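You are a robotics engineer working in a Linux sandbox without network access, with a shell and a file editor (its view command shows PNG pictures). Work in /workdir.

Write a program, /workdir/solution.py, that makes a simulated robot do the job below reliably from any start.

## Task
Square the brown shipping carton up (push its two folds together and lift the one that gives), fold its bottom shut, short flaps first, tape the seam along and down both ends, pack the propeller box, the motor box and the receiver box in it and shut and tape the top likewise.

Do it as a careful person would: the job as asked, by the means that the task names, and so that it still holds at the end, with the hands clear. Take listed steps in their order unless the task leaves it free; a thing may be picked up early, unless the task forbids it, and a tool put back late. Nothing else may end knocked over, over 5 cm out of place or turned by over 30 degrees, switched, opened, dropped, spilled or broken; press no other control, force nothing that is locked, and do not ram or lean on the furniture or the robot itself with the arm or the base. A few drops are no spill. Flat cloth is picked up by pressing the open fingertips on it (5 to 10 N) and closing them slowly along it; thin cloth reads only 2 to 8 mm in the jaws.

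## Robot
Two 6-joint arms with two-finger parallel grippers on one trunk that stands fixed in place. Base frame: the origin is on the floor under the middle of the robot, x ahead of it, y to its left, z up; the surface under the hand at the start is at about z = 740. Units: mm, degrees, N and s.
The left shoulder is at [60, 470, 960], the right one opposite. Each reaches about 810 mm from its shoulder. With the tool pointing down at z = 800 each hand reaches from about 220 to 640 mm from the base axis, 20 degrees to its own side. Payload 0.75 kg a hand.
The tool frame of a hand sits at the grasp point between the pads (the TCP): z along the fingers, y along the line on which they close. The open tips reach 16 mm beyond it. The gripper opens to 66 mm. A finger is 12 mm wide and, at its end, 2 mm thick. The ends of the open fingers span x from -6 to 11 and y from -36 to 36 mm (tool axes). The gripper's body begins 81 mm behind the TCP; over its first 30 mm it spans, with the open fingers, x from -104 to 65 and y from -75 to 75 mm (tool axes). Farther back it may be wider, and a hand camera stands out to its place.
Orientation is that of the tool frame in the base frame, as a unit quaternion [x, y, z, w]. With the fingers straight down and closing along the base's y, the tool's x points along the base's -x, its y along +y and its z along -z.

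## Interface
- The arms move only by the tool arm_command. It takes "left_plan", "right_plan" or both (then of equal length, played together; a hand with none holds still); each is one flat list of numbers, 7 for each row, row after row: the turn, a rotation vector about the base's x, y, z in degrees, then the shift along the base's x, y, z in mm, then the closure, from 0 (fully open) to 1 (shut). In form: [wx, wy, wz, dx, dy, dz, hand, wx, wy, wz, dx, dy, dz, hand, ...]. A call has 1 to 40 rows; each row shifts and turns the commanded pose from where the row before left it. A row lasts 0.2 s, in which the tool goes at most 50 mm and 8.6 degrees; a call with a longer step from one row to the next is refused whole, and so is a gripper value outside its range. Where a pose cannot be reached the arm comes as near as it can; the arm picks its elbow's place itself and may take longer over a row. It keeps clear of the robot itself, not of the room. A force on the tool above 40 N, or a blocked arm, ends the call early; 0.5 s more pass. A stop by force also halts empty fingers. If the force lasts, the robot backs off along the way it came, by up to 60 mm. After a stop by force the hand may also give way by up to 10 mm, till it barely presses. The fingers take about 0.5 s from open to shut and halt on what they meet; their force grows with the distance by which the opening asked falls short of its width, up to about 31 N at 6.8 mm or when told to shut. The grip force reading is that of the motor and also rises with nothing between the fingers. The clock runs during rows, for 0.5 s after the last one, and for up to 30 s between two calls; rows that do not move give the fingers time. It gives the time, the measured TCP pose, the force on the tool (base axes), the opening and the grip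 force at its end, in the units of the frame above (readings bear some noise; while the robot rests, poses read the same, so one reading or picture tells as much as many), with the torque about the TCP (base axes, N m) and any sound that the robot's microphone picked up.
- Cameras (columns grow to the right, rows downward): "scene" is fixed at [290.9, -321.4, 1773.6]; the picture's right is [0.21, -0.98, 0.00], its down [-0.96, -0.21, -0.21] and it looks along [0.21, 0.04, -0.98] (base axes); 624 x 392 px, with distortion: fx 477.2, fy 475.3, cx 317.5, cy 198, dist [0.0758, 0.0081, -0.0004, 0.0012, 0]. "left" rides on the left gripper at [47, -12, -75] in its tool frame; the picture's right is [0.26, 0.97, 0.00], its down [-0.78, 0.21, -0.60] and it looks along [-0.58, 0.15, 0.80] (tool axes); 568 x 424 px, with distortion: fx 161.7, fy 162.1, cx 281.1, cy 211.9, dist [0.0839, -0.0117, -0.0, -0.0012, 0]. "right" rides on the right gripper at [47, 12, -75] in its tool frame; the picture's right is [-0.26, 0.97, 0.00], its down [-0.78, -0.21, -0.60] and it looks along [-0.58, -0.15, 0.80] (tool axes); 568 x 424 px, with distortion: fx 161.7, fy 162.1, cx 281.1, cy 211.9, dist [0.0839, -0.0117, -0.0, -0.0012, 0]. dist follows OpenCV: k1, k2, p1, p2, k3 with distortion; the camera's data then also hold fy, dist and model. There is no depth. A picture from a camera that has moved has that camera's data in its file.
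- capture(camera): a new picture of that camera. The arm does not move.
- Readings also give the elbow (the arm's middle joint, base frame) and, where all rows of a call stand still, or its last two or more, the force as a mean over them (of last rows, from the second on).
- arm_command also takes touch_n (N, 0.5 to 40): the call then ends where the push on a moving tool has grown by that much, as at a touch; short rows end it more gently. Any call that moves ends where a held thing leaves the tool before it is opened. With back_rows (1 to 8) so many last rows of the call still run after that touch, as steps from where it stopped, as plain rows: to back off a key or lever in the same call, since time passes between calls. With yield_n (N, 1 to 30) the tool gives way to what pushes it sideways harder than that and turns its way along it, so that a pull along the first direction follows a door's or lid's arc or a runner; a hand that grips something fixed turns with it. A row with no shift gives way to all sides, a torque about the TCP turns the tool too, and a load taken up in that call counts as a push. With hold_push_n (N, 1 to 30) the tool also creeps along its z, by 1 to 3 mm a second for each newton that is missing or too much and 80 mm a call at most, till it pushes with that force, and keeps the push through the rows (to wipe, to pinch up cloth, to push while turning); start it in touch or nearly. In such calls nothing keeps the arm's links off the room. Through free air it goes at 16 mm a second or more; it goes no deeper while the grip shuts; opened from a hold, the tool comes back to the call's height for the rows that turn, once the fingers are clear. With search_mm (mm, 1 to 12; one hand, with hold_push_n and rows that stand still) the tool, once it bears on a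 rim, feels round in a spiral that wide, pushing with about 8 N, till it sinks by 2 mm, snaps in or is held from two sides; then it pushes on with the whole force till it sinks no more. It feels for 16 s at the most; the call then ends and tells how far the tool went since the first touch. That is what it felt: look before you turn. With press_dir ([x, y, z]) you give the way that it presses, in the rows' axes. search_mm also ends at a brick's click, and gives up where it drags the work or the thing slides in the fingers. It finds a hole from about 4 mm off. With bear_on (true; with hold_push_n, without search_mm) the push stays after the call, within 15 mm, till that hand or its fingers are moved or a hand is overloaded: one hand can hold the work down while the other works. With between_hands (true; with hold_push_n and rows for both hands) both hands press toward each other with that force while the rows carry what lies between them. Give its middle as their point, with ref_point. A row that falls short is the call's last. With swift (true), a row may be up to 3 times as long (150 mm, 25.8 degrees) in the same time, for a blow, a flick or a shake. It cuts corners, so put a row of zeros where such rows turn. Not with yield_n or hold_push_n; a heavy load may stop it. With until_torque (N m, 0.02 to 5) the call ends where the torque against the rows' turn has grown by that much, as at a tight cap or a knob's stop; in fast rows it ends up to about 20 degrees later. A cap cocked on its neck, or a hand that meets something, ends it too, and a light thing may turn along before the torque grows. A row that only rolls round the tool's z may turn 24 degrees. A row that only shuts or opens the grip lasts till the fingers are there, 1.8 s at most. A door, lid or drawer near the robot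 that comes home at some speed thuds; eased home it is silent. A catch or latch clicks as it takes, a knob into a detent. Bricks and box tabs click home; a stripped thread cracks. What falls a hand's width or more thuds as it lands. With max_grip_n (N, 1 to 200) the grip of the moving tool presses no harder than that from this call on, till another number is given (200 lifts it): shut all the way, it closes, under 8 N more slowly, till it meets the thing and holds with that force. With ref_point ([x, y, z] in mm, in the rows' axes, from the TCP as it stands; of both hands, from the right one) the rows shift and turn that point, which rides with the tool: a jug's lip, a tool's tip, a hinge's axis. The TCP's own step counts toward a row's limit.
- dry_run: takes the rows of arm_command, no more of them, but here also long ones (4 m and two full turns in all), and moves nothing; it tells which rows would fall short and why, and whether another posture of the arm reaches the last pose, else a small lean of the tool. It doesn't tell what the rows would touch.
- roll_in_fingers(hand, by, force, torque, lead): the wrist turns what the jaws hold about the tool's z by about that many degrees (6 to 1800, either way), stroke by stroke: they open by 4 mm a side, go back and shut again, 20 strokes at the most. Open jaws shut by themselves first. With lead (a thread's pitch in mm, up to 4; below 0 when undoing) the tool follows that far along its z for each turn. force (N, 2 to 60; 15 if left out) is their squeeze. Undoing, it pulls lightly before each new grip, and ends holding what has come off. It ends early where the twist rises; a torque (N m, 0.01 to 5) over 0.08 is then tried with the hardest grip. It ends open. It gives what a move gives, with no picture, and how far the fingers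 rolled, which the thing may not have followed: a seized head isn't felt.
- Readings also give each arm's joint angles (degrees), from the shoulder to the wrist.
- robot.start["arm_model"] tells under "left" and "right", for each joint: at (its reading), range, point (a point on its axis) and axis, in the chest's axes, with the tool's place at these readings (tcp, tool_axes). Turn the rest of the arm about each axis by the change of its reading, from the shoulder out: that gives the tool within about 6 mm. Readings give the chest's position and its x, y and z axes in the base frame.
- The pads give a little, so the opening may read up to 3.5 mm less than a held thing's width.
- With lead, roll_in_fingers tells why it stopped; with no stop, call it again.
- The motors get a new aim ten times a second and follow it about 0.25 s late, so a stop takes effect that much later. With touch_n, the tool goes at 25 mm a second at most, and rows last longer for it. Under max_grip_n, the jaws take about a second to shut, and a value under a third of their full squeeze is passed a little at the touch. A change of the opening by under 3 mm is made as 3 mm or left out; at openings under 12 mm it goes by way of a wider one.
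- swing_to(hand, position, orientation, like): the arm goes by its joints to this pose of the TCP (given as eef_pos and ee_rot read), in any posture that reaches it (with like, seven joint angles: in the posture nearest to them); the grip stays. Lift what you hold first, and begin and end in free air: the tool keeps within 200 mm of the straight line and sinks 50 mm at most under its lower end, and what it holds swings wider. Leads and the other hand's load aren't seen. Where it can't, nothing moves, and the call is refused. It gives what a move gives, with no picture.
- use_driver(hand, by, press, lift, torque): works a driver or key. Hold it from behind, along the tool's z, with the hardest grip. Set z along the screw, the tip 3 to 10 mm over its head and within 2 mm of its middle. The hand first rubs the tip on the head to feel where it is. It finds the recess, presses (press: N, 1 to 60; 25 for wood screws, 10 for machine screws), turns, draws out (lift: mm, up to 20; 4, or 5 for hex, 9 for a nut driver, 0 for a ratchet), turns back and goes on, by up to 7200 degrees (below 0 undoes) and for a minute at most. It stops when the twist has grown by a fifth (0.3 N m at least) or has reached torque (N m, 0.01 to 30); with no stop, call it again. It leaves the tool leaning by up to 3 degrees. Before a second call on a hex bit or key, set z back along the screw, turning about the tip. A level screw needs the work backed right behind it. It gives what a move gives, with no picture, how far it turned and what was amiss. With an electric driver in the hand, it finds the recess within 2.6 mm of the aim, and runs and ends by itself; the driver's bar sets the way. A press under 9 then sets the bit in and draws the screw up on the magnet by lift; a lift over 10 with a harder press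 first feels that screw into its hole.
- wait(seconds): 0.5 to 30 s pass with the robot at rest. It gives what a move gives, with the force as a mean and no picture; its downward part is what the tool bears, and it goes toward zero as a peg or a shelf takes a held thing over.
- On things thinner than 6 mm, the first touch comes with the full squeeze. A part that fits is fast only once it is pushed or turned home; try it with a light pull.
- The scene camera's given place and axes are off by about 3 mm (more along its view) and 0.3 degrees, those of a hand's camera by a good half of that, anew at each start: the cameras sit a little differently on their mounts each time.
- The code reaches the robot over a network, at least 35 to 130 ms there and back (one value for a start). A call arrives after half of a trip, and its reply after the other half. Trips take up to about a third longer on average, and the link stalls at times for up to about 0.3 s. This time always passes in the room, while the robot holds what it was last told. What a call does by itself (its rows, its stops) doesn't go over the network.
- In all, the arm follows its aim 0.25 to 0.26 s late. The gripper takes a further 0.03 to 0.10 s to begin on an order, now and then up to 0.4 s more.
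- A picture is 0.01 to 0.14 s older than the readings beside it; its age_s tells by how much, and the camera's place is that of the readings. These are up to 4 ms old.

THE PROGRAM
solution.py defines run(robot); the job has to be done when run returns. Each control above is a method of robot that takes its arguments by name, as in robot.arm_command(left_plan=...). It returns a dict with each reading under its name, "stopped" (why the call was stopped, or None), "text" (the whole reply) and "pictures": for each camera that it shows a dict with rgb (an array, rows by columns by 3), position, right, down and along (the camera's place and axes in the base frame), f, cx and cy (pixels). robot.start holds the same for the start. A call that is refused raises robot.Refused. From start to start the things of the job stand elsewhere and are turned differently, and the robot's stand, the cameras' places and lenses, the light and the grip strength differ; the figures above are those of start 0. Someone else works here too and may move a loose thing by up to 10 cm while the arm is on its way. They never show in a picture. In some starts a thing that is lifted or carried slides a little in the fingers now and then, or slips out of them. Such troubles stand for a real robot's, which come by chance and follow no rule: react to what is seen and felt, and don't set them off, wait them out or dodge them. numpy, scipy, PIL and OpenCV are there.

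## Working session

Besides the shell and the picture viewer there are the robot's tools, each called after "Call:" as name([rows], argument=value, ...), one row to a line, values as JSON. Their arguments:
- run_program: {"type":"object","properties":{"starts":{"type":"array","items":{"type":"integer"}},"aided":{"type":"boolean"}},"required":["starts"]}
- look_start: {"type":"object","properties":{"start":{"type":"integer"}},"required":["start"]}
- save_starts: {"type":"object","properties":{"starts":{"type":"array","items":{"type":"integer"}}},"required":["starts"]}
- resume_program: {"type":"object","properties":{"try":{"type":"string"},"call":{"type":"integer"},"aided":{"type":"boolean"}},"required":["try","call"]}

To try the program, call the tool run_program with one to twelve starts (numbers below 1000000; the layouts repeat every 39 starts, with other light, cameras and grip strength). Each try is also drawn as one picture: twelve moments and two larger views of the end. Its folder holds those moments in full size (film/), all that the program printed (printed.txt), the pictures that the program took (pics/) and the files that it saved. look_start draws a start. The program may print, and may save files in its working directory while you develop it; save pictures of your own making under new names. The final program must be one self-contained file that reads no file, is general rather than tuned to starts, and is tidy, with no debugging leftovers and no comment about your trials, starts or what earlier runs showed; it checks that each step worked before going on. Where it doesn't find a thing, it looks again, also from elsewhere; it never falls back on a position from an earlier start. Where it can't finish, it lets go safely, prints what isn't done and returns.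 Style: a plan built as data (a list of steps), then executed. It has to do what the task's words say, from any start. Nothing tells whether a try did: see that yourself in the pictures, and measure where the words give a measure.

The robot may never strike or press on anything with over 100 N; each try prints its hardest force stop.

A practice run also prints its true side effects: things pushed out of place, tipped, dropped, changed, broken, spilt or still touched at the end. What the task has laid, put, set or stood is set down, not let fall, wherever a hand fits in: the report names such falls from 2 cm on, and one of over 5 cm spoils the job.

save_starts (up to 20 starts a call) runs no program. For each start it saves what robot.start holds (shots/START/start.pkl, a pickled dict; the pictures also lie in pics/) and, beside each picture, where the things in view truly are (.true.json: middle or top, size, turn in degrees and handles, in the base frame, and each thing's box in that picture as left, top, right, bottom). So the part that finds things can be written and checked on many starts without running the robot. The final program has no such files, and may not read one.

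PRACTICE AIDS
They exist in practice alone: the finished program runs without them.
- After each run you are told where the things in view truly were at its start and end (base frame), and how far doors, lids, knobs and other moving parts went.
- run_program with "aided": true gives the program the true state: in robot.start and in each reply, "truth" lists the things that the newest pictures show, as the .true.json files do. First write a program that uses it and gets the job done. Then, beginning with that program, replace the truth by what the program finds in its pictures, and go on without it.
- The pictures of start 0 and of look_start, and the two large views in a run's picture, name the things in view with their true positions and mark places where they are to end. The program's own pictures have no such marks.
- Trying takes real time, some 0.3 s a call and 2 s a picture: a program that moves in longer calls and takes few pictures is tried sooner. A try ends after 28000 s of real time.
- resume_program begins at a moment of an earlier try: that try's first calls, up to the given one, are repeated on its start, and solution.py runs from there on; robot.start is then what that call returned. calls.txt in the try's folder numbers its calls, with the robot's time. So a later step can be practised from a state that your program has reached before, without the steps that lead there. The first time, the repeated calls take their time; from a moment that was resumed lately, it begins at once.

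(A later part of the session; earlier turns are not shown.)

```bash
cd /workdir; cat dev/eye.py
```

```text
from collections import namedtuple
from core import *

LONG, SHORT, FLAP, BOARD = 240.0, 170.0, 86.5, 3.5
HINGE_LONG, HINGE_SHORT = 50.5, 47.0

# ---------------------------------------------------------------- pictures


class View:
    """A picture with its camera. axes: columns right, down, along."""

    def __init__(self, picture):
        self.rgb = A(picture["rgb"], np.float32)
        self.place = A(picture["position"], float)
        self.axes = Rotation.from_matrix(np.column_stack([picture[k] for k in ("right", "down", "along")])).as_matrix()
        self.lens = A([[picture["f"], 0, picture["cx"]], [0, picture["fy"], picture["cy"]], [0, 0, 1]])
        self.dist = A(picture["dist"], float)
        cast = np.log(cv2.blur(self.rgb, (3, 3)) + 8)
        cast -= cast.mean(2, keepdims=True)
        plain = cast[(self.rgb.min(2) > 70) & (self.rgb.max(2) < 245) & (np.ptp(cast, axis=2) < 0.3)]
        if len(plain) > 500:
            self.rgb /= np.exp(np.median(plain, 0))

    def pixels(self, points, error=np.zeros(6)):
        """Where points show, the camera being off by error (shift, then turn)."""
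        local = (points - self.place - error[:3]) @ turn(error[3:]) @ self.axes
        x, y = local[:, :2].T / np.maximum(local[:, 2], 1e-3)
        k1, k2, p1, p2, _ = self.dist
        r2 = np.minimum(x * x + y * y, 5.0)
        k = 1 + k1 * r2 + k2 * r2 * r2
        bent = np.column_stack([x * k + 2 * p1 * x * y + p2 * (r2 + 2 * x * x), y * k + p1 * (r2 + 2 * y * y) + 2 * p2 * x * y])
        return bent * self.lens[[0, 1], [0, 1]] + self.lens[:2, 2]

    def within(self, pixels, margin=0):
        return ((pixels >= margin) & (pixels <= A(self.rgb.shape[1::-1]) - 1 - margin)).all(-1)

    def sample(self, pixels, image=None):
        flat = pixels.reshape(len(pixels), -1, 2).astype(np.float32)
        values = cv2.remap(self.rgb if image is None else image, flat, None, cv2.INTER_LINEAR, borderMode=cv2.BORDER_REPLICATE)
        return values.reshape(*pixels.shape[:-1], -1)

    def shift(self, error):
        self.place, self.axes = self.place + error[:3], turn(error[3:]) @ self.axes

    def plan(self, z):
        """The picture as a map of the plane at this height, on the points of MAP."""
        pixels = self.pixels(np.dstack([MAP, np.full(MAP.shape[:2], z)]).reshape(-1, 3)).reshape(MAP.shape)
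        return self.sample(pixels) * self.within(pixels)[..., None]


CELL = 4
MAP = np.dstack(np.meshgrid(np.arange(80, 840, CELL), np.arange(-860, 560, CELL), indexing="ij")).astype(float)


def best_rectangle(score, length, width, yaws):
    """Middle, yaw and worth of the rectangle that holds the most of a map's score and has the least round it."""
    reach = int(math.hypot(length, width) / 2 / CELL) + 4
    grid = CELL * np.dstack(np.mgrid[-reach:reach + 1, -reach:reach + 1])
    best = None, None, -1
    for yaw in yaws:
        beyond = (abs(grid @ turn(Z * yaw)[:2, :2]) - [length / 2, width / 2]).max(2)
        inside, border = beyond < 0, (beyond > 2) & (beyond < 14)
        worth = cv2.filter2D(score.astype(np.float32), -1, inside / inside.sum() - 0.5 * border / border.sum(),
                             borderType=cv2.BORDER_CONSTANT)
        if worth.max() > best[2]:
            best = MAP.reshape(-1, 2)[worth.argmax()], yaw, worth.max()
    return best


def warmth(rgb):
    return (rgb[..., 0] - rgb[..., 2]) / (rgb[..., 0] + rgb[..., 2] + 40)


def brown(rgb):
    """1 for card, 0 for what is grey."""
    return np.clip(warmth(rgb) / 0.2, 0, 1.2)


def dark(rgb):
    return np.clip((120 - rgb.mean(-1)) / 60, 0, 1)


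# A solid is an array of four rows: a corner and the three edges that leave it.

def entry(solids, origin, rays):
    """How far along each ray the first solid is met, in ray lengths."""
    inverses = np.linalg.inv(solids[:, 1:])
    start = np.einsum("si,sij->sj", origin - solids[:, 0], inverses)
    with np.errstate(divide="ignore", invalid="ignore"):
        pace = 1 / np.einsum("ri,sij->rsj", rays, inverses)
        low, high = -start * pace, (1 - start) * pace
    near, far = np.minimum(low, high).max(2), np.maximum(low, high).min(2)
    return np.where((near < far) & (far > 0), near, np.inf).min(1)


def rim(solids, spacing):
    """Samples along the long edges of solids: which solid, the weights of its rows, and the edge's row."""
    samples = []
    for s, solid in enumerate(solids):
        for row in (1, 2, 3):
            count = round(norm(solid[row]) / spacing)
            for corner in ((0, 0), (0, 1), (1, 0), (1, 1)):
                samples += [(s, row, 1, *np.insert(A(corner, float), row - 1, (i + 0.5) / count)) for i in range(count)]
    samples = A(samples)
    return samples[:, 0].astype(int), samples[:, 2:], samples[:, 1].astype(int)


def block(*spans):
    """The solid between the given ends on x, y and z."""
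    low, high = A(spans, float).T
    return np.vstack([low, np.diag(high - low)])


FURNITURE = A([block((-500, 172), (-900, 900), (0, 835)), block((-500, 1500), (-1500, 1500), (0, TABLE))])


def placed(solids, p, R):
    return solids @ R.T + p * A([[1], [0], [0], [0]])


def skin(solids, spacing=16):
    index, weights, _ = rim(solids, spacing)
    return np.einsum("ni,nij->nj", weights, solids[index])


def distance(points, solids):
    lengths = norm(solids[:, 1:], axis=2)
    local = np.einsum("psj,sij->psi", points[:, None] - solids[:, 0], solids[:, 1:] / lengths[..., None])
    return norm(np.maximum(np.maximum(-local, local - lengths), 0), axis=2).min()


def seek(view, error, points, along, outward, colour, window, darkest=0.3):
    """Look across an edge, at each of its points, for where the colour ends: which were found, their pixels and normals."""
    pixels = view.pixels(points, error)
    tangent = view.pixels(points + along, error) - pixels
    tangent /= norm(tangent, axis=1, keepdims=True)
    normal = tangent[:, ::-1] * [1, -1]
    normal *= np.sign(((view.pixels(points + outward, error) - pixels) * normal).sum(1, keepdims=True))
    offsets = np.arange(-window - 3, window + 3.5, 0.5)
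    across = pixels[:, None] + offsets[:, None] * normal[:, None]
    rgb = view.sample(across[:, :, None] + A([-3, -1, 1, 3])[:, None] * tangent[:, None, None]).mean(2)
    fit = colour(rgb)
    drop = (fit[:, 1:-11] + fit[:, 3:-9] - fit[:, 9:-3] - fit[:, 11:-1]) / 2
    best = (drop * (1 - 0.4 * (offsets[6:-6] / window) ** 2)).argmax(1)
    n = np.arange(len(points))
    near = rgb[n[:, None], best[:, None] + np.arange(13)]
    inner, outer = near[:, 1], near[:, 11]
    step = inner - outer
    share = ((near[:, 2:11] - outer[:, None]) * step[:, None]).sum(2) / ((step ** 2).sum(1)[:, None] + 1)
    offset = offsets[best + 6] + (np.clip(share, 0, 1).sum(1) - 4.5) / 2
    good = (drop[n, best] > 0.4) & (outer.mean(1) >= darkest * inner.mean(1))
    return good, (pixels + offset[:, None] * normal)[good], normal[good]


def outline(view, error, solids, samples, colour, window, hiding=None):
    """Find the solids' outline in a picture: the samples found, their pixels and normals, and how many were sought."""
    index, weights, row = samples
    points = np.einsum("ni,nij->nj", weights, solids[index])
    along = solids[index, row] / norm(solids[index, row], axis=1, keepdims=True)
    origin = view.place + error[:3]
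    rays = points - origin
    side = np.cross(rays, along)
    side *= 0.6 / np.maximum(norm(side, axis=1, keepdims=True), 1e-6)
    plus, minus = (np.isfinite(entry(solids, origin, rays + sign * side)) for sign in (1, -1))
    side[plus] *= -1
    pixels = view.pixels(points, error)
    ahead = rays @ view.axes[:, 2] > 0.4 * norm(rays, axis=1)
    keep = (plus != minus) & ahead & view.within(pixels, 4)
    keep &= ~np.isfinite(entry(solids, origin, rays + side * norm(rays, axis=1, keepdims=True) * 5 / view.lens[0, 0]))
    if hiding is not None:
        keep &= entry(hiding, origin, rays) > 1
    keep = np.flatnonzero(keep)
    if not len(keep):
        return keep, np.zeros((0, 2)), np.zeros((0, 2)), 0
    good, seen, normal = seek(view, error, points[keep], along[keep], side[keep], colour, window)
    return keep[good], seen, normal, len(keep)


Fit = namedtuple("Fit", "values share errors edges")


def match(shape, guess, spread, views, colour=brown, windows=(14, 10, 6, 4, 3, 2), spacing=9, hiding=None):
    """Fit shape(values) to its outline in views, each given as (view, how far its camera may be off in mm and degrees).

    Returns the values, the cameras' errors and the share of the outline that fits."""
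    count = len(guess)
    prior = np.r_[guess, np.zeros(6 * len(views))]
    sigma = np.r_[spread, np.repeat([doubt for _, *doubt in views], 3)] + 1e-6
    state, samples = prior.copy(), rim(shape(prior[:count]), spacing)
    for window in windows:
        errors, solids = state[count:].reshape(-1, 6), shape(state[:count])
        found = [outline(view, error, solids, samples, colour, window, hiding) for (view, *_), error in zip(views, errors)]

        def misses(x):
            solids = shape(x[:count])
            return np.concatenate([
                ((view.pixels(np.einsum("ni,nij->nj", samples[1][k], solids[samples[0][k]]), error) - seen) * normal).sum(1)
                for (view, *_), error, (k, seen, normal, _) in zip(views, x[count:].reshape(-1, 6), found)])

        miss = misses(state)
        loose = np.flatnonzero(sigma > 1e-3)
        slopes = np.column_stack([(misses(state + 0.05 * np.eye(len(state))[i]) - miss) / 0.05 for i in loose])
        step = np.zeros(len(loose))
        for scale in np.geomspace(window, max(window / 6, 0.6), 6):
            weight = 1 / (1 + ((miss + slopes @ step) / scale) ** 2) ** 2 / (2 * max(scale, 1)) ** 2
            normal_matrix = (slopes.T * weight) @ slopes + np.diag(sigma[loose] ** -2)
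            step = -np.linalg.solve(normal_matrix, slopes.T @ (weight * miss) + ((state - prior) / sigma ** 2)[loose])
        state[loose] += step
    miss = miss + slopes @ step
    match.doubt = np.zeros(len(state)); match.doubt[loose] = np.sqrt(np.diag(np.linalg.inv(normal_matrix))); match.found = found; match.miss = miss
    edges = [(np.einsum("ni,nij->nj", samples[1][k], solids[samples[0][k]]), seen, normal) for k, seen, normal, _ in found]
    return Fit(state[:count], (abs(miss) < 1.2).sum() / max(40, sum(f[3] for f in found)), state[count:].reshape(-1, 6), edges)


# ---------------------------------------------------------------- the carton

def carton_axes(yaw, rise=0):
    """Columns: along the front wall, bottom to top, front to back. rise lifts the bottom end."""
    u = heading(yaw)
    return turn(-rise * u) @ np.column_stack([u, np.cross(Z, u), Z])


def carton(origin, axes, angle, bottom=(0, 0, 0, 0), top=(0, 0, 0, 0)):
    """The twelve boards. origin is the middle of the front wall's outer face; flaps: front, right, back, left, folded inward."""
    k, s = cs(angle)
    corners = A([[-120, 0, 0], [120, 0, 0], [120 + SHORT * k, 0, SHORT * s], [-120 + SHORT * k, 0, SHORT * s]]) + BOARD * Z
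    boards = []
    for i, (start, end) in enumerate(zip(corners, np.roll(corners, -1, 0))):
        along, half = unit(end - start), (HINGE_LONG, HINGE_SHORT)[i % 2]
        inward = np.cross(along, Y)
        boards.append([start - half * Y, end - start, 2 * half * Y, -BOARD * inward])
        for sign, fold in ((-1, bottom[i]), (1, top[i])):
            k, s = cs(fold)
            boards.append([start + 3 * along + sign * half * Y, end - start - 6 * along,
                           FLAP * (sign * k * Y + s * inward), BOARD * (sign * s * Y - k * inward)])
    boards = A(boards) @ axes.T
    boards[:, 0] += origin
    return boards


def blank(values):
    x, y, yaw = values
    return carton(A([x, y, TABLE]), carton_axes(yaw), 2)


def standing(values, shut_below=False):
    """The carton on end: its middle, yaw and wall angle, then the folds of the four flaps that point up."""
    x, y, yaw, angle, *flaps = values
    axes = carton_axes(yaw, 90)
    k, s = cs(angle)
    middle = A([x, y, TABLE + HINGE_LONG + (0 if shut_below else FLAP)])
    origin = middle - axes @ [SHORT / 2 * k, 0, SHORT / 2 * s + BOARD / 2]
    return carton(origin, axes, angle, flaps, [90 * shut_below] * 4)


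# ---------------------------------------------------------------- the cameras

# Edges of the open fingers as the right hand's camera sees them (tool axes): from, to, outward.
FINGER_EDGES = A([
    [[9.1, -36.8, 12.7], [13.8, -47.2, -10.7], X], [[-2.8, -33.4, 8.8], [-7.8, -33.3, -14.8], -X],
    [[9.9, 37.1, 9.9], [14.0, 46.8, -11.4], X], [[-2.0, 32.5, 5.2], [-4.6, 32.5, -23.1], -X],
    [[5.1, -33.2, 15.7], [2.2, -33.2, 15.7], Z], [[6.4, 32.5, 15.7], [2.8, 32.5, 15.7], Z]])


def gaps(view, error, points, seen, normal):
    return ((view.pixels(points, error) - seen) * normal).sum(1)


def mount_error(hand, shots):
    """How far a hand's camera sits from its given place (tool axes), by where the fingers show."""
    start, end, outward = np.tile(FINGER_EDGES * [1, -1 if hand == "left" else 1, 1], (7, 1, 1)).swapaxes(0, 1)
    points = start + np.repeat(np.linspace(0, 1, 7), len(FINGER_EDGES))[:, None] * (end - start)
    shift = np.zeros(3)
    for window in (10, 5, 3):
        found = []
        for view, q in shots:
            p, R = forward(hand, q)
            good, *edge = seek(view, np.r_[R @ shift, 0, 0, 0], p + points @ R.T, (end - start) @ R.T / 20, outward @ R.T, dark, window)
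            found.append((view, R, p + points[good] @ R.T, *edge))
        shift = least_squares(
            lambda x: np.concatenate([gaps(view, np.r_[R @ x, 0, 0, 0], *edge) for view, R, *edge in found] + [x / 2]),
            shift, loss="soft_l1", f_scale=0.5).x
    return shift


def joint_errors(scene, shots, flat):
    """The errors of both arms' joint readings and of the scene camera that make all views of the flat carton agree."""
    middle = A([*flat[:2], TABLE])
    found = [(None, scene, None, match(blank, flat, [0, 0, 0], [(scene, 1, 0.1)], windows=(3, 2)).edges[0])]
    for hand in HANDS:
        for view, q in shots[hand]:
            fit = match(blank, flat, [0, 0, 0], [(view, 15, 4)], windows=(30, 22, 14, 8, 5, 3, 2))
            print('   view', hand, q.round(), fit.errors[0], round(fit.share, 2), len(fit.edges[0][0]))
            if fit.share > 0.4:
                found.append((hand, view, q, fit.edges[0]))
    if min(sum(entry[0] == hand for entry in found) for hand in HANDS) < 3:
        raise Trouble("the hands' cameras do not make out the flat carton")
    spread = A([1.2, 0.6, 0.6, 2.5, 2.5, 2.5] * 2 + [3, 3, 4, 0.3, 0.3, 0.3] + [20, 20, 2])

    def misses(x):
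        parts = [x / spread]
        for hand, view, q, (points, *edge) in found:
            error = x[12:18]
            if hand:
                (p0, R0), (p, R) = forward(hand, q), forward(hand, q + x[6 * HANDS.index(hand):][:6])
                error = np.r_[p + R @ R0.T @ (view.place - p0) - view.place, rotvec(R @ R0.T)]
            moved = middle + (points - middle) @ turn(Z * x[20]).T + [x[18], x[19], 0]
            miss = gaps(view, error, moved, *edge)
            parts.append(np.arcsinh(2 * miss) / (8 if hand else 4))
        return np.concatenate(parts)

    result = least_squares(misses, np.zeros(len(spread)), max_nfev=40)
    print('   bundle', result.x, np.median(abs(np.sinh(result.fun[21:] * 8) / 2)), result.nfev)
    return {"left": result.x[:6], "right": result.x[6:12], "scene": result.x[12:18]}


class Eyes:
    def __init__(self, robot, body):
        self.robot, self.body, self.scene_error, self.mounts = robot, body, np.zeros(6), {}
        for hand in HANDS:
            view, arm = View(robot.start["pictures"][hand]), body[hand]
            self.mounts[hand] = arm.R.T @ (view.place - arm.p), arm.R.T @ view.axes

    def look(self, camera="scene"):
        view = View(self.robot.capture(camera=camera)["pictures"][camera])
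        if camera == "scene":
            view.shift(self.scene_error)
        else:
            arm, (place, axes) = self.body[camera], self.mounts[camera]
            view.place, view.axes = arm.p + arm.R @ place, arm.R @ axes
        return view

    def calibrate(self, scene, shots, flat):
        for hand in HANDS:
            shift = mount_error(hand, shots[hand]); print('   mount', hand, shift)
            self.mounts[hand] = self.mounts[hand][0] + shift, self.mounts[hand][1]
            for view, q in shots[hand]:
                view.place = view.place + forward(hand, q)[1] @ shift
        errors = joint_errors(scene, shots, flat)
        self.scene_error = self.scene_error + errors["scene"]
        for hand in HANDS:
            self.body[hand].correct(errors[hand])


def table_grey(plan, middle, radius):
    """How bright the bare table is round a place on a map."""
    cells = plan[(norm(MAP - middle, axis=2) < radius) & (np.ptp(plan, axis=2) < 20) & (plan.min(2) > 60)]
    return np.percentile(cells, 60) if len(cells) else 255


def find_blank(view):
    """x, y and yaw of the flat carton's front wall, or None."""
    plan = view.plan(TABLE + 10)
    tone, hidden = warmth(plan), plan.mean(2) < 0.7 * table_grey(plan, (450, 0), 300)
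    card = (tone > 0.1) & (tone < 0.42)
    middle, yaw, worth = best_rectangle(np.maximum(card, 0.4 * hidden), LONG + SHORT, 274, range(-138, -41, 3))
    fit = match(blank, [*(middle - SHORT / 2 * heading(yaw)[:2]), yaw], [15, 15, 4], [(view, 0, 0)], windows=(10, 6, 4, 3, 2),
                hiding=FURNITURE[:1])
    find_blank.info = worth, fit.share
    return fit.values if worth > 0.5 and fit.share > 0.35 else None


def table_edges(view):
    """The x of the table's near edge and the y of its left one, as far as a picture shows them."""
    light = view.plan(TABLE).mean(2)
    light = np.ma.masked_array(np.log(light + 10), light == 0)
    xs, ys = MAP[:, 0, 0], MAP[0, :, 1]

    def steps(rises):
        return (np.ma.median(rises, 1).filled(0) > 0.07) & (rises.count(1) > 35)

    near = steps((light[2:] - light[:-2])[:, (ys > -600) & (ys < 300)])
    left = steps((light[:, :-2] - light[:, 2:])[(xs > 300) & (xs < 740)].T)
    return xs[1:-1][near & (xs[1:-1] < 340)].max(initial=190), ys[1:-1][left & (ys[1:-1] > 270)].min(initial=400)


def find_leaflet(view):
    """The middle and the yaw of the leaflet's foot, or None."""
    plan = view.plan(TABLE)
    neutral, light = np.ptp(plan, axis=2) < 0.17 * plan.mean(2), plan[..., 0]
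    ahead = np.max([np.roll(light, cells, 0) for cells in (2, 3, 4)], 0)
    step = neutral & np.roll(neutral, 3, 0) & (light > 1.07 * ahead) & (ahead > 0.7 * table_grey(plan, (450, 0), 300))
    middle, yaw, worth = best_rectangle(step & (MAP[..., 0] > 450), 420, 9, range(-115, -64, 2))
    find_leaflet.info = worth
    return A([middle[0] - 2.5 * CELL, middle[1], yaw]) if worth > 0.12 else None


def leaflet(foot):
    return placed(A([[[-215, 0, 0], [430, 0, 0], [0, 193, 265], [0, 53, -38.6]]]), at(foot, TABLE), turn(Z * foot[2]))


# ---------------------------------------------------------------- the boxes

Kind = namedtuple("Kind", "size hue faintest")
BOXES = {"propeller box": Kind((140, 45, 35), (10, -1, -9), 0.45), "motor box": Kind((90, 48, 40), (-3, -1, 4), 0.08),
         "receiver box": Kind((100, 55, 30), (-4, 5, -1), 0.08)}


def tint(rgb, hue):
    """How strongly colours show a hue."""
    grey, hue = rgb.mean(-1, keepdims=True), unit(hue)
    chroma = (rgb - grey) / (grey + 25)
    return chroma @ hue - norm(np.cross(chroma, hue), axis=-1)


def parcel(size):
    """A box in its own axes, from the middle of its underside."""
    return A([block(*((-0.5, 0.5), (-0.5, 0.5), (0, 1)) * A(size)[:, None])])


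def lying(size, place):
    return placed(parcel(size), at(place, TABLE), turn(Z * place[2]))


def paint(kind, grey):
    """What counts as a box's surface: its hue, or print and glare that are brighter than the table's grey."""
    return lambda rgb: np.clip(np.maximum(tint(rgb, kind.hue) / 0.2, (rgb.min(-1) / grey - 1.12) / 0.2), 0, 1)


def find_box(kind, view, last):
    """x, y and yaw of a box, and how much of its outline fits. It is sought first round where it was last."""
    length, width, height = kind.size
    plan = view.plan(TABLE + height)
    score = cv2.morphologyEx(np.clip((tint(plan, kind.hue) - kind.faintest) / 0.15, 0, 1), cv2.MORPH_CLOSE, np.ones((4, 4)))
    regions = [] if last is None else [norm(MAP - last[:2], axis=2) < length / 2 + 130]
    for region in regions + [MAP[..., 1] > -350]:
        middle, yaw, worth = best_rectangle(score * region, length, width, range(0, 180, 8))
        if worth > 0.3:
            scale = view.lens[0, 0] / norm(view.place - at(middle, TABLE + height))
            fit = match(lambda place: lying(kind.size, place), [*middle, yaw], [15, 15, 10], [(view, 0, 0)],
                        paint(kind, table_grey(plan, middle, 130)), [max(2, round(scale * mm)) for mm in (24, 18, 12, 8, 5, 3)], spacing=5)
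            if fit.share > 0.5:
                return fit.values, fit.share
    return None, 0


# ---------------------------------------------------------------- the tape gun

ROLL, ROLLER = A([37.5, 7.5, 0]), A([141.5, -50.5, 0])
RIM, HUB, FACE, GUN_HEIGHT = 55.0, 37.0, 24.0, TABLE + 29


def orange(rgb):
    r, g, b = np.moveaxis(rgb, -1, 0)
    return np.clip(np.minimum(g - b, 1.5 * (r - g)) / (r + 20) / 0.22, 0, 1)


def red(rgb):
    r, g, b = np.moveaxis(rgb, -1, 0)
    return np.clip((r - g - abs(g - b)) / (r + 20) / 0.35, 0, 1)


def gun_edges(eye):
    """Edges of the tape gun seen from a place, in its own axes: (points, along, outward, colour) for each kind."""
    radial = A([heading(a) for a in range(0, 360, 6)])
    round_, toward = np.cross(Z, radial), (eye - ROLL) * [1, 1, 0]
    far = radial @ toward < RIM
    edges = [(ROLL + FACE * Z + HUB * radial, round_, -radial, orange),
             ((ROLL + FACE * Z + RIM * radial)[far], round_[far], radial[far], orange)]
    for side in (1, -1):
        if norm(toward) > RIM + 10:
            out = heading(bearing(toward) + side * math.degrees(math.acos(RIM / norm(toward))))
            edges.append((ROLL + RIM * out + np.outer(np.arange(-18, 20, 4), Z), Z, out, orange))
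        corner = A([0, -17.3 + side * 10, 15.5]) if side * (eye[1] + 17) < 12 else A([0, -17 + side * 11.5, -14])
        edges.append((corner + np.outer(np.r_[-48:-28:3, -145:-50:12], X), X, side * Y, red))
    edges.append((A([-25.5, -17, 16]) + np.outer([-6, -3, 0, 3, 6], Y), Y, X, red))
    return edges


def match_gun(view, pose, values, spread, windows):
    """Fit pose(values), the gun's place and axes, to a picture. Returns the values and how much of the hub's rim fits."""
    for window in windows:
        p, R = pose(values)
        found = []
        for points, along, outward, colour in gun_edges(R.T @ (view.place - p)):
            world = p + points @ R.T
            keep = view.within(view.pixels(world), 3) & ((world - view.place) @ view.axes[:, 2] > 20)
            along, outward = (np.broadcast_to(v, points.shape)[keep] @ R.T / 2 for v in (along, outward))
            good, *edge = seek(view, np.zeros(6), world[keep], along, outward, colour, window, 0) if keep.any() else (keep[:0], *np.zeros((2, 0, 2)))
            found.append((points[keep][good], *edge))
        points, seen, normal = map(np.concatenate, zip(*found))

        def misses(x):
            p, R = pose(x)
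            return gaps(view, np.zeros(6), p + points @ R.T, seen, normal)

        scale = max(window / 4, 0.7)
        values = least_squares(lambda x: np.r_[np.arcsinh(misses(x) / scale), x / spread], values, max_nfev=12).x
    match_gun.dbg = points, seen, misses(values), [len(f[0]) for f in found]
    return values, (abs(misses(values)[:len(found[0][0])]) < 1.2).sum() / 60


def find_gun(view):
    """x, y and yaw of the tape gun as it lies on the table, and how well it fits."""
    plan = view.plan(GUN_HEIGHT + FACE)
    hub, _, worth = best_rectangle(cv2.erode(red(plan), np.ones((3, 3))), 50, 50, [0])
    handle = red(view.plan(GUN_HEIGHT + 10)).astype(np.float32)

    def cover(yaw):
        points = hub + ((np.outer(np.arange(-145, -30, 8), X) - 17 * Y - ROLL) @ turn(Z * yaw).T)[:, :2]
        return view.sample((points - MAP[0, 0])[:, ::-1] / CELL, handle).mean()

    yaws = np.arange(-90, 91, 2)
    covers = A([cover(yaw) for yaw in yaws])
    yaw = np.median(yaws[covers >= 0.9 * covers.max()])
    guess = A([*(hub - (turn(Z * yaw) @ ROLL)[:2]), yaw])
    find_gun.info = worth, covers.max(), guess
    if worth < 0.3 or covers.max() < 0.3:
        return guess, 0
    change, share = match_gun(view, lambda x: (at(guess + x, GUN_HEIGHT), turn(Z * (guess + x)[2])), np.zeros(3), A([10, 10, 6]), (10, 6, 3, 2))
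    return guess + change, share
```

```bash
cd /workdir; sed -n 1,400p dev/job.py
```

```text
import sys; sys.path.insert(0,'/workdir/dev')
from eye import *
from itertools import chain, product

SIDE = {"left": 1, "right": -1}
AWAY = {hand: (A([240, 440 * SIDE[hand], 1050.0]), leaning(X, 10, Y)) for hand in HANDS}
BOX_LOOKOUTS, GUN_LOOKOUTS = [(290, 190), (400, 220), (270, 90), (300, 330)], [(290, -570), (330, -400), (330, -700)]


def lookout(x, y):
    """A pose from which a hand's camera looks down on the table."""
    return A([x, y, 1000.0]), leaning(X, -20, Y), 0


def survey_poses(hand, middle, gaze, count=5):
    """Poses on the hand's own side that show it the flat carton, with the wrist set as differently as may be."""
    rng, options = np.random.default_rng(0), []
    while len(options) < 40:
        p = rng.uniform([250, 140, 900], [390, 240, 990]) * [1, SIDE[hand], 1] + max(middle[1], -230) * Y
        toward = turn(Z * rng.uniform(-60, 60)) @ level(middle - SHOULDER[hand])
        R = leaning(toward, rng.uniform(0, 55), turn(Z * rng.uniform(-100, 100)) @ np.cross(Z, toward))
        if R @ gaze @ unit(middle - p) > 0.87 and ease(hand, p, R) > 12:
            options.append((inverse(hand, p, R), p, R))
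    chosen = options[:1]
    while len(chosen) < count:
        chosen.append(max(options, key=lambda o: min(norm((o[0] - c[0]) * [2, 2, 2, 1, 2, 0.7]) for c in chosen)))
    return [pose[1:] for pose in sorted(chosen, key=lambda c: c[0][5])]


def pressing(spot, yaw, lean, width=SPAN):
    """Pose in which both fingertips stand on a spot, leaning toward a bearing."""
    R = leaning(heading(yaw), lean, heading(yaw + 90))
    return at(spot - TIP * R[:, 2], spot[2] + lowest(R, width)), R, 1 - width / SPAN


def reaching(hand, spot, width=SPAN, yaw=None):
    """The pose for pressing on a spot that leans away from the shoulder no more than the reach asks."""
    yaw = bearing(spot - SHOULDER[hand]) if yaw is None else yaw
    return max((pressing(spot, yaw, lean, width) for lean in range(0, 65, 5)), key=lambda pose: min(ease(hand, *pose[:2]), 12))


def flap_grip(hinge, axes, outward, bend, fan, reach):
    """Pose for pinching a long bottom flap; outward is +1 for the back one and -1 for the front one."""
    u, n, h = axes.T
    k, s = cs(bend)
    along, normal = -k * n + outward * s * h, s * n + outward * k * h
    k, s = cs(fan)
    return hinge + reach * along, tool(-k * along - outward * s * u, -normal)


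HAND_BODY = A([block((-28, 28), (-69, 69), (-81, -60)), block((-35, 35), (-78, 78), (-105, -81)),
               block((-104, -30), (-22, 22), (-145, -100)), block((35, 65), (-27, 27), (-100, -65)),
               block((-32, 32), (-35, 35), (-215, -105))])
FINGERS = A([block((-8, 12), (-42, 42), (-20, 16)), block((-22, 22), (-60, 60), (-60, -20))])
HAND_SKIN = skin(HAND_BODY)


def room(hand, p, R, solids):
    """How well a pose keeps clear of the arm's limits and the hand's body of the solids; below 0 it won't do."""
    worth = ease(hand, p, R)
    if worth < 0:
        return worth
    return min(worth, distance(p + HAND_SKIN @ R.T, np.concatenate([solids, FURNITURE])) - 6)


def limb(hand, q, load):
    """The solids of a forearm and its hand with what it holds."""
    p, R = forward(hand, q)
    forearm = A([block((-30, 30), (-30, 30), (-FOREARM, 0))])
    return np.concatenate([placed(np.concatenate([HAND_BODY, FINGERS, *load]), p, R),
                           placed(forearm, p - HAND * R[:, 2], turn(Z * q[0]) @ turn(Y * (q[1] + q[2])))])


def route(hand, start, end, load, solids):
    """Joint angles to pass through so that the arm gets from start to end clear of the solids."""
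    index, weights, _ = rim(limb(hand, start, load), 30)

    def gap(q):
        return distance(np.einsum("ni,nij->nj", weights, limb(hand, q, load)[index]), solids)

    def clear(a, b, need=30):
        count = int(abs((b - a) * [1, 1, 1, 0.6, 0.6, 0.3]).max() / 2.5) + 2
        for q in rng.permutation(np.linspace(a, b, count)):
            if gap(q) < min(need, *(0.8 * g + norm((q - e)[:5]) / 3 for e, g in ends)):
                return False
        return True

    rng, ends = np.random.default_rng(0), [(q, gap(q)) for q in (start, end)]
    if clear(start, end):
        return [end]
    for need, spread in product((30, 12), np.linspace(0.3, 2.5, 300)):
        vias = np.linspace(start, end, 4)[1:3] + spread * (rng.normal(size=(2, 6)) * 7 + rng.normal(size=6) * 10 - [0, 12, 0, 0, 0, 0])
        way = [start, *vias, end]
        if all(q[4] > 15 and ease(hand, *forward(hand, q)) > 0 for q in vias) and all(clear(a, b, need) for a, b in zip(way, way[1:])):
            return way[1:]
    raise Trouble(f"the {hand} hand finds no free way")


def against(spot, normal, z, sense=1):
    """Pose in which both open fingertips touch a face on either side of a spot."""
    R = tool(z, sense * np.cross(normal, z))
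    return spot - R @ [3.5, 0, TIP] + 6.5 * abs(R[:, 0] @ normal) * normal, R


def slant(yaw, lean):
    k, s = cs(lean)
    return s * heading(yaw) - k * Z


GUN_GRIP = A([-53, -18, -6.0])
GUN_TOOL = tool(slant(0, 50), -Y)


GUN = A([block((-154, -24), (-29, -5), (-18, 18)), block((-18, 93), (-48, 63), (-29, 25)), block((93, 154), (-63, -15), (-29, 25))])


def gun_way(place, spin):
    """Over the gun, at its handle, and up with it; the hand is turned by spin about the handle."""
    p, axes = at(place, GUN_HEIGHT - 7) + turn(Z * place[2]) @ [GUN_GRIP[0] + 1, -17, 0], turn(Z * (place[2] + spin))
    return [(p + axes @ [ahead, 0, up], axes @ tool(slant(0, lean), -Y)) for ahead, up, lean in (
        (-20, 90, 35), (0, 0, 35), (5, 50, 35), (20, 100, 42), (60, 200, 54))]


def easy_gun_way(place):
    """The way to the gun with the least spin that keeps the forearm's roll within its range."""
    for spin in range(0, 27, 3):
        way = gun_way(place, spin)
        if all(ease("right", *pose) > 5 and inverse("right", *pose)[3] > 0 for pose in way):
            return way
    raise Trouble("the tape gun lies where the right hand cannot take it")


def gun_pose(roller, travel, pitch, grip=GUN_GRIP, hand=GUN_TOOL):
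    k, s = cs(pitch)
    axes = np.column_stack([-k * travel - s * Z, k * Z - s * travel, np.cross(Z, travel)])
    return roller + axes @ (grip - ROLLER), axes @ hand


# The roller's way over the carton: along the seam, above the top, the gun's pitch, the push along and the push up.
START_WALL = [(-135, -60, 88, 6, 0), (-135, -40, 86, 6, 0), (-135, -22, 82, 6, 0), (-135, -8, 76, 5, 0), (-133, 6, 68, 2.5, 0),
              (-116, 14, 61, 1.5, 0), (-106, 9, 60, 2, -5), (-94, 9, 60, 3, -10), (-90, 9, 60, 0, -3)]
SEAM = [(-80, 9, 52, 3, -10), (-50, 9, 42, 3, -10), (-15, 9, 38, 3, -10), (20, 9, 36, 3, -10), (55, 9, 35, 3, -10),
        (88, 9, 34, 3, -10), (112, 9, 33, 3, -9)]
END_WALL = [(130, 6, 32, 2, -4), (140, -4, 30, 0, -2), (135, -14, 30, -5, -2), (135, -34, 30, -7, -2), (135, -58, 30, -7, -2)]
CUT = [(135, -58, 44, -7, 0), (138, -58, 56, -7, 0), (143, -58, 68, -6, 0)]


def wall_grips(place, height, roll, push=0, gap=0):
    """Both hands' open fingertips on the long walls, rolled about the line between them."""
    across, grips = heading(place[2] + 90), {}
    for hand, side in SIDE.items():
        inward = side * across
        R = turn(roll * across) @ tool(inward, np.cross(inward, Z)) @ turn(-9 * cs(roll)[0] * Y)
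        grips[hand] = at(place, height) - (SHORT / 2 + BOARD + gap) * inward - R @ [3.5, 0, TIP], R, 0, push * inward
    return grips


def box_grip(foot, yaw, size, lean, along):
    """Pose for holding a box whose underside's middle is at foot; the camera is on the side away from yaw."""
    axes = turn(Z * yaw)
    return foot + axes @ [along, 0, size[2] - 8], axes @ tool(slant(0, lean), Y)


def drags(hand, size, place):
    """Ways to draw a box toward the left shoulder, by its end or from behind: first and last pose, closure, pull, merit."""
    foot = at(place, TABLE)
    home, out = bearing(SHOULDER["left"] - foot), level(foot - SHOULDER[hand])
    for yaw, lean in product((place[2], place[2] + 180), (20, 30, 40, 45, 50)):
        p, R = box_grip(foot, yaw, size, lean, 22 - size[0] / 2)
        for swing, length in product((0, 25, 50), (60, 110)):
            pull = length * heading(home + swing)
            yield (p, R), (p + pull, R), 0, pull, 3
        R, end = (leaning(out, angle, np.cross(Z, out)) for angle in (lean, lean - 18))
        normal = heading(yaw + 90)
        beyond, pull = size[1] / 2 + 15 + 8 * (R[:, 2] @ normal) / -R[2, 2], -85 * normal
        for along in (-34, -17, 0, 17, 34):
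            tips = foot + along * heading(yaw) + beyond * normal + (size[2] - 8) * Z
            yield (tips - R @ [3.5, 0, TIP], R), (tips + pull - 6 * Z - end @ [3.5, 0, TIP], end), 0.9, pull, -abs(along) / 10


# The boxes go across the middle of the carton, two below and one on top, so that the short flaps can swing past them.
# For each: the hand's lean and how far from the box's middle it holds, then the box's way (along, across, up).
PACKING = {"receiver box": ((14, 31), [(-10, -20, 205), (-25, -24, 50), (-25, -24, 7)]),
           "propeller box": ((25, 46), [(12, 0, 205), (33, 3, 60), (33, 7, 12), (24.5, 7, 8)]),
           "motor box": ((15, 20), [(4, -10, 205), (4, -10, 65), (4, -10, 41)])}
PLAIN_GRIPS = [(10, 0), (0, 0), (20, 0), (30, 0), (30, -20)]


def apart(a, b, period=360):
    """How far two places differ, a degree counting as 2 mm."""
    return math.hypot(*(a[:2] - b[:2]), 2 * wrap(a[2] - b[2], period))


def together(stages):
    return {hand: [stage[hand] for stage in stages] for hand in HANDS}


# Where both hands reach the carton for each kind of work, and how that place moves with each mm the table stands farther off.
STATIONS = {"flat": ((431, 35, -88), (1, 0)), "short flaps": ((352, 30, -131), (0.5, 0.6)), "seam": ((370, -100, 160), (0.8, 0)),
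            "turning": ((400, -30, 180), (0.3, 0)), "packing": ((380, 0, 180), (0.6, 0))}


class Job:
    BACK_AT, FRONT_AT, BACK_FAN, FRONT_FAN, REACH = 175, 88, 4, 28, 78

    def __init__(self, robot):
        self.robot, self.body = robot, Body(robot)
        self.eyes = Eyes(robot, self.body)
        self.flat = self.carton = self.gun = self.leaflet = None
        self.boxes, self.loads, self.upright, self.ahead = {}, {hand: [] for hand in HANDS}, False, 0

    def station(self, name):
        place, drift = STATIONS[name]
        place = place + self.ahead * A([*drift, 0])
        if self.carton is not None:
            place[2] = self.carton[2] + wrap(place[2] - self.carton[2])
        return place

    def obstacles(self, but=None):
        parts = [FURNITURE, blank(self.flat) if self.carton is None else standing(self.carton, self.upright)]
        parts += [lying(BOXES[name].size, place) for name, place in self.boxes.items() if name != but]
        if self.leaflet is not None:
            parts.append(leaflet(self.leaflet))
        if self.gun is not None and not self.loads["right"]:
            parts.append(placed(GUN, at(self.gun, GUN_HEIGHT), turn(Z * self.gun[2])))
        return np.concatenate(parts)

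    def travel(self, within=9, **goals):
        """Take the hands to far poses, one after the other, round whatever is in the way."""
        body = self.body
        for hand, (p, R, *rest) in goals.items():
            other = HANDS[hand == "left"]
            solids = np.concatenate([self.obstacles(), limb(other, body[other].q, self.loads[other])])
            way = route(hand, body[hand].aim, body[hand].solve(p, R, None), self.loads[hand], solids); print('   route', hand, len(way))
            body.go(**{hand: [(*forward(hand, q), *rest[:1]) for q in way]}, by_joints=True, within=within)

    def withdraw(self, *hands):
        """Take hands out of the way and out of the scene camera's view."""
        self.travel(**{hand: AWAY[hand] for hand in hands if norm(self.body[hand].p - AWAY[hand][0]) > 40}, within=99)

    def views(self, first, hand, places):
        """Pictures to search in, each taken only if the ones before didn't do: from where a hand is, then from elsewhere."""
        if first:
            yield self.eyes.look(first)
        self.withdraw(*(h for h in HANDS if not self.loads[h] and not self.body[h].push.any()))
        yield self.eyes.look()
        for place in places:
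            self.travel(**{hand: lookout(*place)}, within=99)
            yield self.eyes.look(hand)

    def see_blank(self):
        self.flat = find_blank(self.eyes.look())
        print('   blank', self.flat, self.robot.truth.get('c', {}).get('centre'), self.robot.truth.get('c', {}).get('yaw'))  #D
        if self.flat is None:
            raise Trouble("the flat carton is not in sight")
        return self.flat

    def see_box(self, name, hand, *first):
        for view in chain(first, self.views(hand, "left", BOX_LOOKOUTS)):
            place, share = find_box(BOXES[name], view, self.boxes.get(name))
            print('   box', name, place, round(share, 2), [self.robot.truth.get(name, {}).get(k) for k in ('centre', 'yaw')])  #D
            if share > 0.5:
                self.boxes[name] = place
                return place
        raise Trouble(f"the {name} is not in sight")

    def see_gun(self, hand, *first):
        for view in chain(first, self.views(hand, "right", GUN_LOOKOUTS)):
            place, share = find_gun(view)
            print('   gun', place, round(share, 2), [self.robot.truth.get('red tape gun', {}).get(k) for k in ('centre', 'yaw')])  #D
            if share > 0.4:
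                self.gun = place
                return place
        raise Trouble("the tape gun is not in sight")

    def calibrate(self):
        body, eyes = self.body, self.eyes
        body.go(**AWAY, by_joints=True, within=99)
        flat, scene = self.see_blank(), eyes.look()
        middle = at(flat, TABLE) + SHORT / 2 * heading(flat[2])
        shots = {hand: [] for hand in HANDS}
        for left, right in zip(*(survey_poses(hand, middle, eyes.mounts[hand][1][:, 2]) for hand in HANDS)):
            body.go(left=left, right=right, by_joints=True, within=99)
            for hand in HANDS:
                shots[hand].append((eyes.look(hand), body[hand].q))
        eyes.calibrate(scene, shots, flat)

    def survey(self):
        body, eyes = self.body, self.eyes
        body.go(left=lookout(*BOX_LOOKOUTS[0]), right=lookout(*GUN_LOOKOUTS[0]), by_joints=True, within=99)
        left, right = eyes.look("left"), eyes.look("right")
        body.go(**AWAY, by_joints=True, within=99)
        scene = eyes.look()
        near, side = np.transpose([table_edges(view) for view in (scene, left, right)])
        self.edges, self.leaflet = (np.median(near), min(side[:2])), find_leaflet(scene)
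        self.ahead = np.clip(self.edges[0] - 260, 0, 40)
        print('   edges', near, side, 'leaflet', self.leaflet)  #D
        self.see_blank()
        self.see_gun(None, right, scene)
        for name in BOXES:
            self.see_box(name, None, scene, left)

    # ------------------------------------------------------------ boxes

    def draw_near(self, name):
        """Drag a box that lies too far off to be lifted."""
        body, size, place = self.body, BOXES[name].size, self.boxes[name]
        solids, away = self.obstacles(name), at(place, 960) - SHOULDER["left"]
        others, options = skin(solids[2:]), []
        for hand in HANDS:
            for first, last, grip, pull, merit in drags(hand, size, place):
                gain, free = norm(away) - norm(away + pull), min(room(hand, *first, solids), room(hand, *last, solids), 10)
                if gain > 30 and free > 1:
                    crowded = max(0, 15 - distance(others, lying(size, place + pull)))
                    options.append((free + merit + gain / 15 - crowded, hand, first, last, grip, pull))
        if not options:
            raise Trouble(f"the {name} is out of reach")
        _, hand, (p, R), (end, end_axes), grip, pull = max(options, key=lambda option: option[0])
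        print('   drag', hand, _, grip, pull, inverse(hand, p, R), inverse(hand, end, end_axes))  #D
        self.travel(**{hand: (p + 60 * Z, R, 0)}, within=5)
        seen = self.see_box(name, hand)
        if apart(place, seen, 180) < 20 and norm(body[hand].p - p) < 80:
            off = at(seen - place, 0)
            body.go(**{hand: (p + off + 28 * Z, R, grip)}, speed=15, within=2)
            body.go(**{hand: (p + off,)}, speed=8, within=4)
            body.move(**{hand: (None, None, grip or 1)}, hold=2)
            body.move(**{hand: (end + off, end_axes)}, speed=12)
            body.move(**{hand: body.shift(hand, -0.1 * pull if grip else 0, grip)}, hold=2)
            body.move(**{hand: body.shift(hand, 60 * Z)}, speed=15)
            self.boxes[name] = seen + pull
            self.withdraw(hand)
            self.see_box(name, None)

    def grip_for(self, name, grips):
        """The best of these grips that the left hand can get on a box as it lies: yaw, lean and where along it. Or None."""
        place, size, solids = self.boxes[name], BOXES[name].size, self.obstacles(name)
        worth, *grip = max((min(room("left", *box_grip(at(place, TABLE), yaw, size, *grip), solids), 14) - rank, yaw, *grip)
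                           for yaw in (place[2], place[2] + 180) for rank, grip in enumerate(grips))
        return grip if worth > 3 else None

    def pick(self, name, grips):
        """Take a box up with the left hand. Returns the hand's lean and where along the box it holds."""
        body, size = self.body, BOXES[name].size
        for _ in range(8):
            place, choice = self.boxes[name], self.grip_for(name, grips)
            if choice is None:
                (self.park if self.grip_for(name, PLAIN_GRIPS) else self.draw_near)(name)
                continue
            yaw, *grip = choice
            p, R = box_grip(at(place, TABLE), yaw, size, *grip)
            self.travel(left=(p + 70 * Z, R, 0), within=5)
            seen = self.see_box(name, "left")
            if apart(place, seen, 180) < 20 and norm(body["left"].p - p) < 90:
                break
        else:
            raise Trouble(f"the left hand finds no grip on the {name}")
        foot, yaw = at(seen, TABLE), yaw + wrap(seen[2] - place[2], 180)
        p, R = box_grip(foot, yaw, size, *grip)
        body.go(left=(p + 30 * Z, R), speed=18, within=2)
        body.go(left=(p,), speed=10, within=99)
        if body["left"].p[2] > p[2] + 9:
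            raise Trouble(f"the fingers came down on the {name}")
        body.move(left=(None, None, 1), hold=2)
        if abs(body["left"].width - size[1]) > 6:
            raise Trouble(f"the fingers missed the {name}")
        self.loads["left"] = [placed(parcel(size), R.T @ (foot - p), R.T @ turn(Z * yaw))]
        del self.boxes[name]
        body.move(left=(p + 70 * Z,), speed=18)
        return grip

    def release(self, name):
        """Let go of a box that has been set down, and lift the hand off it."""
        body = self.body
        if body["left"].width < BOXES[name].size[1] - 6:
            raise Trouble(f"the {name} is no longer in the fingers")
        body.move(left=(None, None, 0), hold=2)
        self.loads["left"] = []
        body.move(left=body.shift("left", 70 * Z), speed=18)

    def park(self, name):
        """Set a box down at the table's left end, clear of the work."""
        body, size = self.body, BOXES[name].size
        grip = self.pick(name, PLAIN_GRIPS)
        (near, side), solids = self.edges, self.obstacles()
        start, row, others = max(near + 10, 235), min(side - 40, 290), skin(solids[2:])
        places = [A([x, y, 0]) for x in np.arange(start + size[0] / 2, 640, 5) for y in np.arange(row, side - 39, 10)]
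        for place in sorted(places, key=lambda place: place[0] + 4 * place[1]):
            poses = [box_grip(at(place, TABLE), 0, size, *way) for way in (grip, PACKING[name][0])]
            if distance(others, lying(np.add(size, (24, 50, 0)), place)) > 2 and min(room("left", *pose, solids) for pose in poses) > 4:
                break
        else:
            raise Trouble(f"there is no room for the {name}")
        p, R = poses[0]
        self.travel(left=(p + 65 * Z, R), within=5)
        body.go(left=(p + 14 * Z,), speed=16, within=4)
        body.move(left=(p,), speed=5)
        self.boxes[name] = place
        self.release(name)

    def clear_table(self):
```

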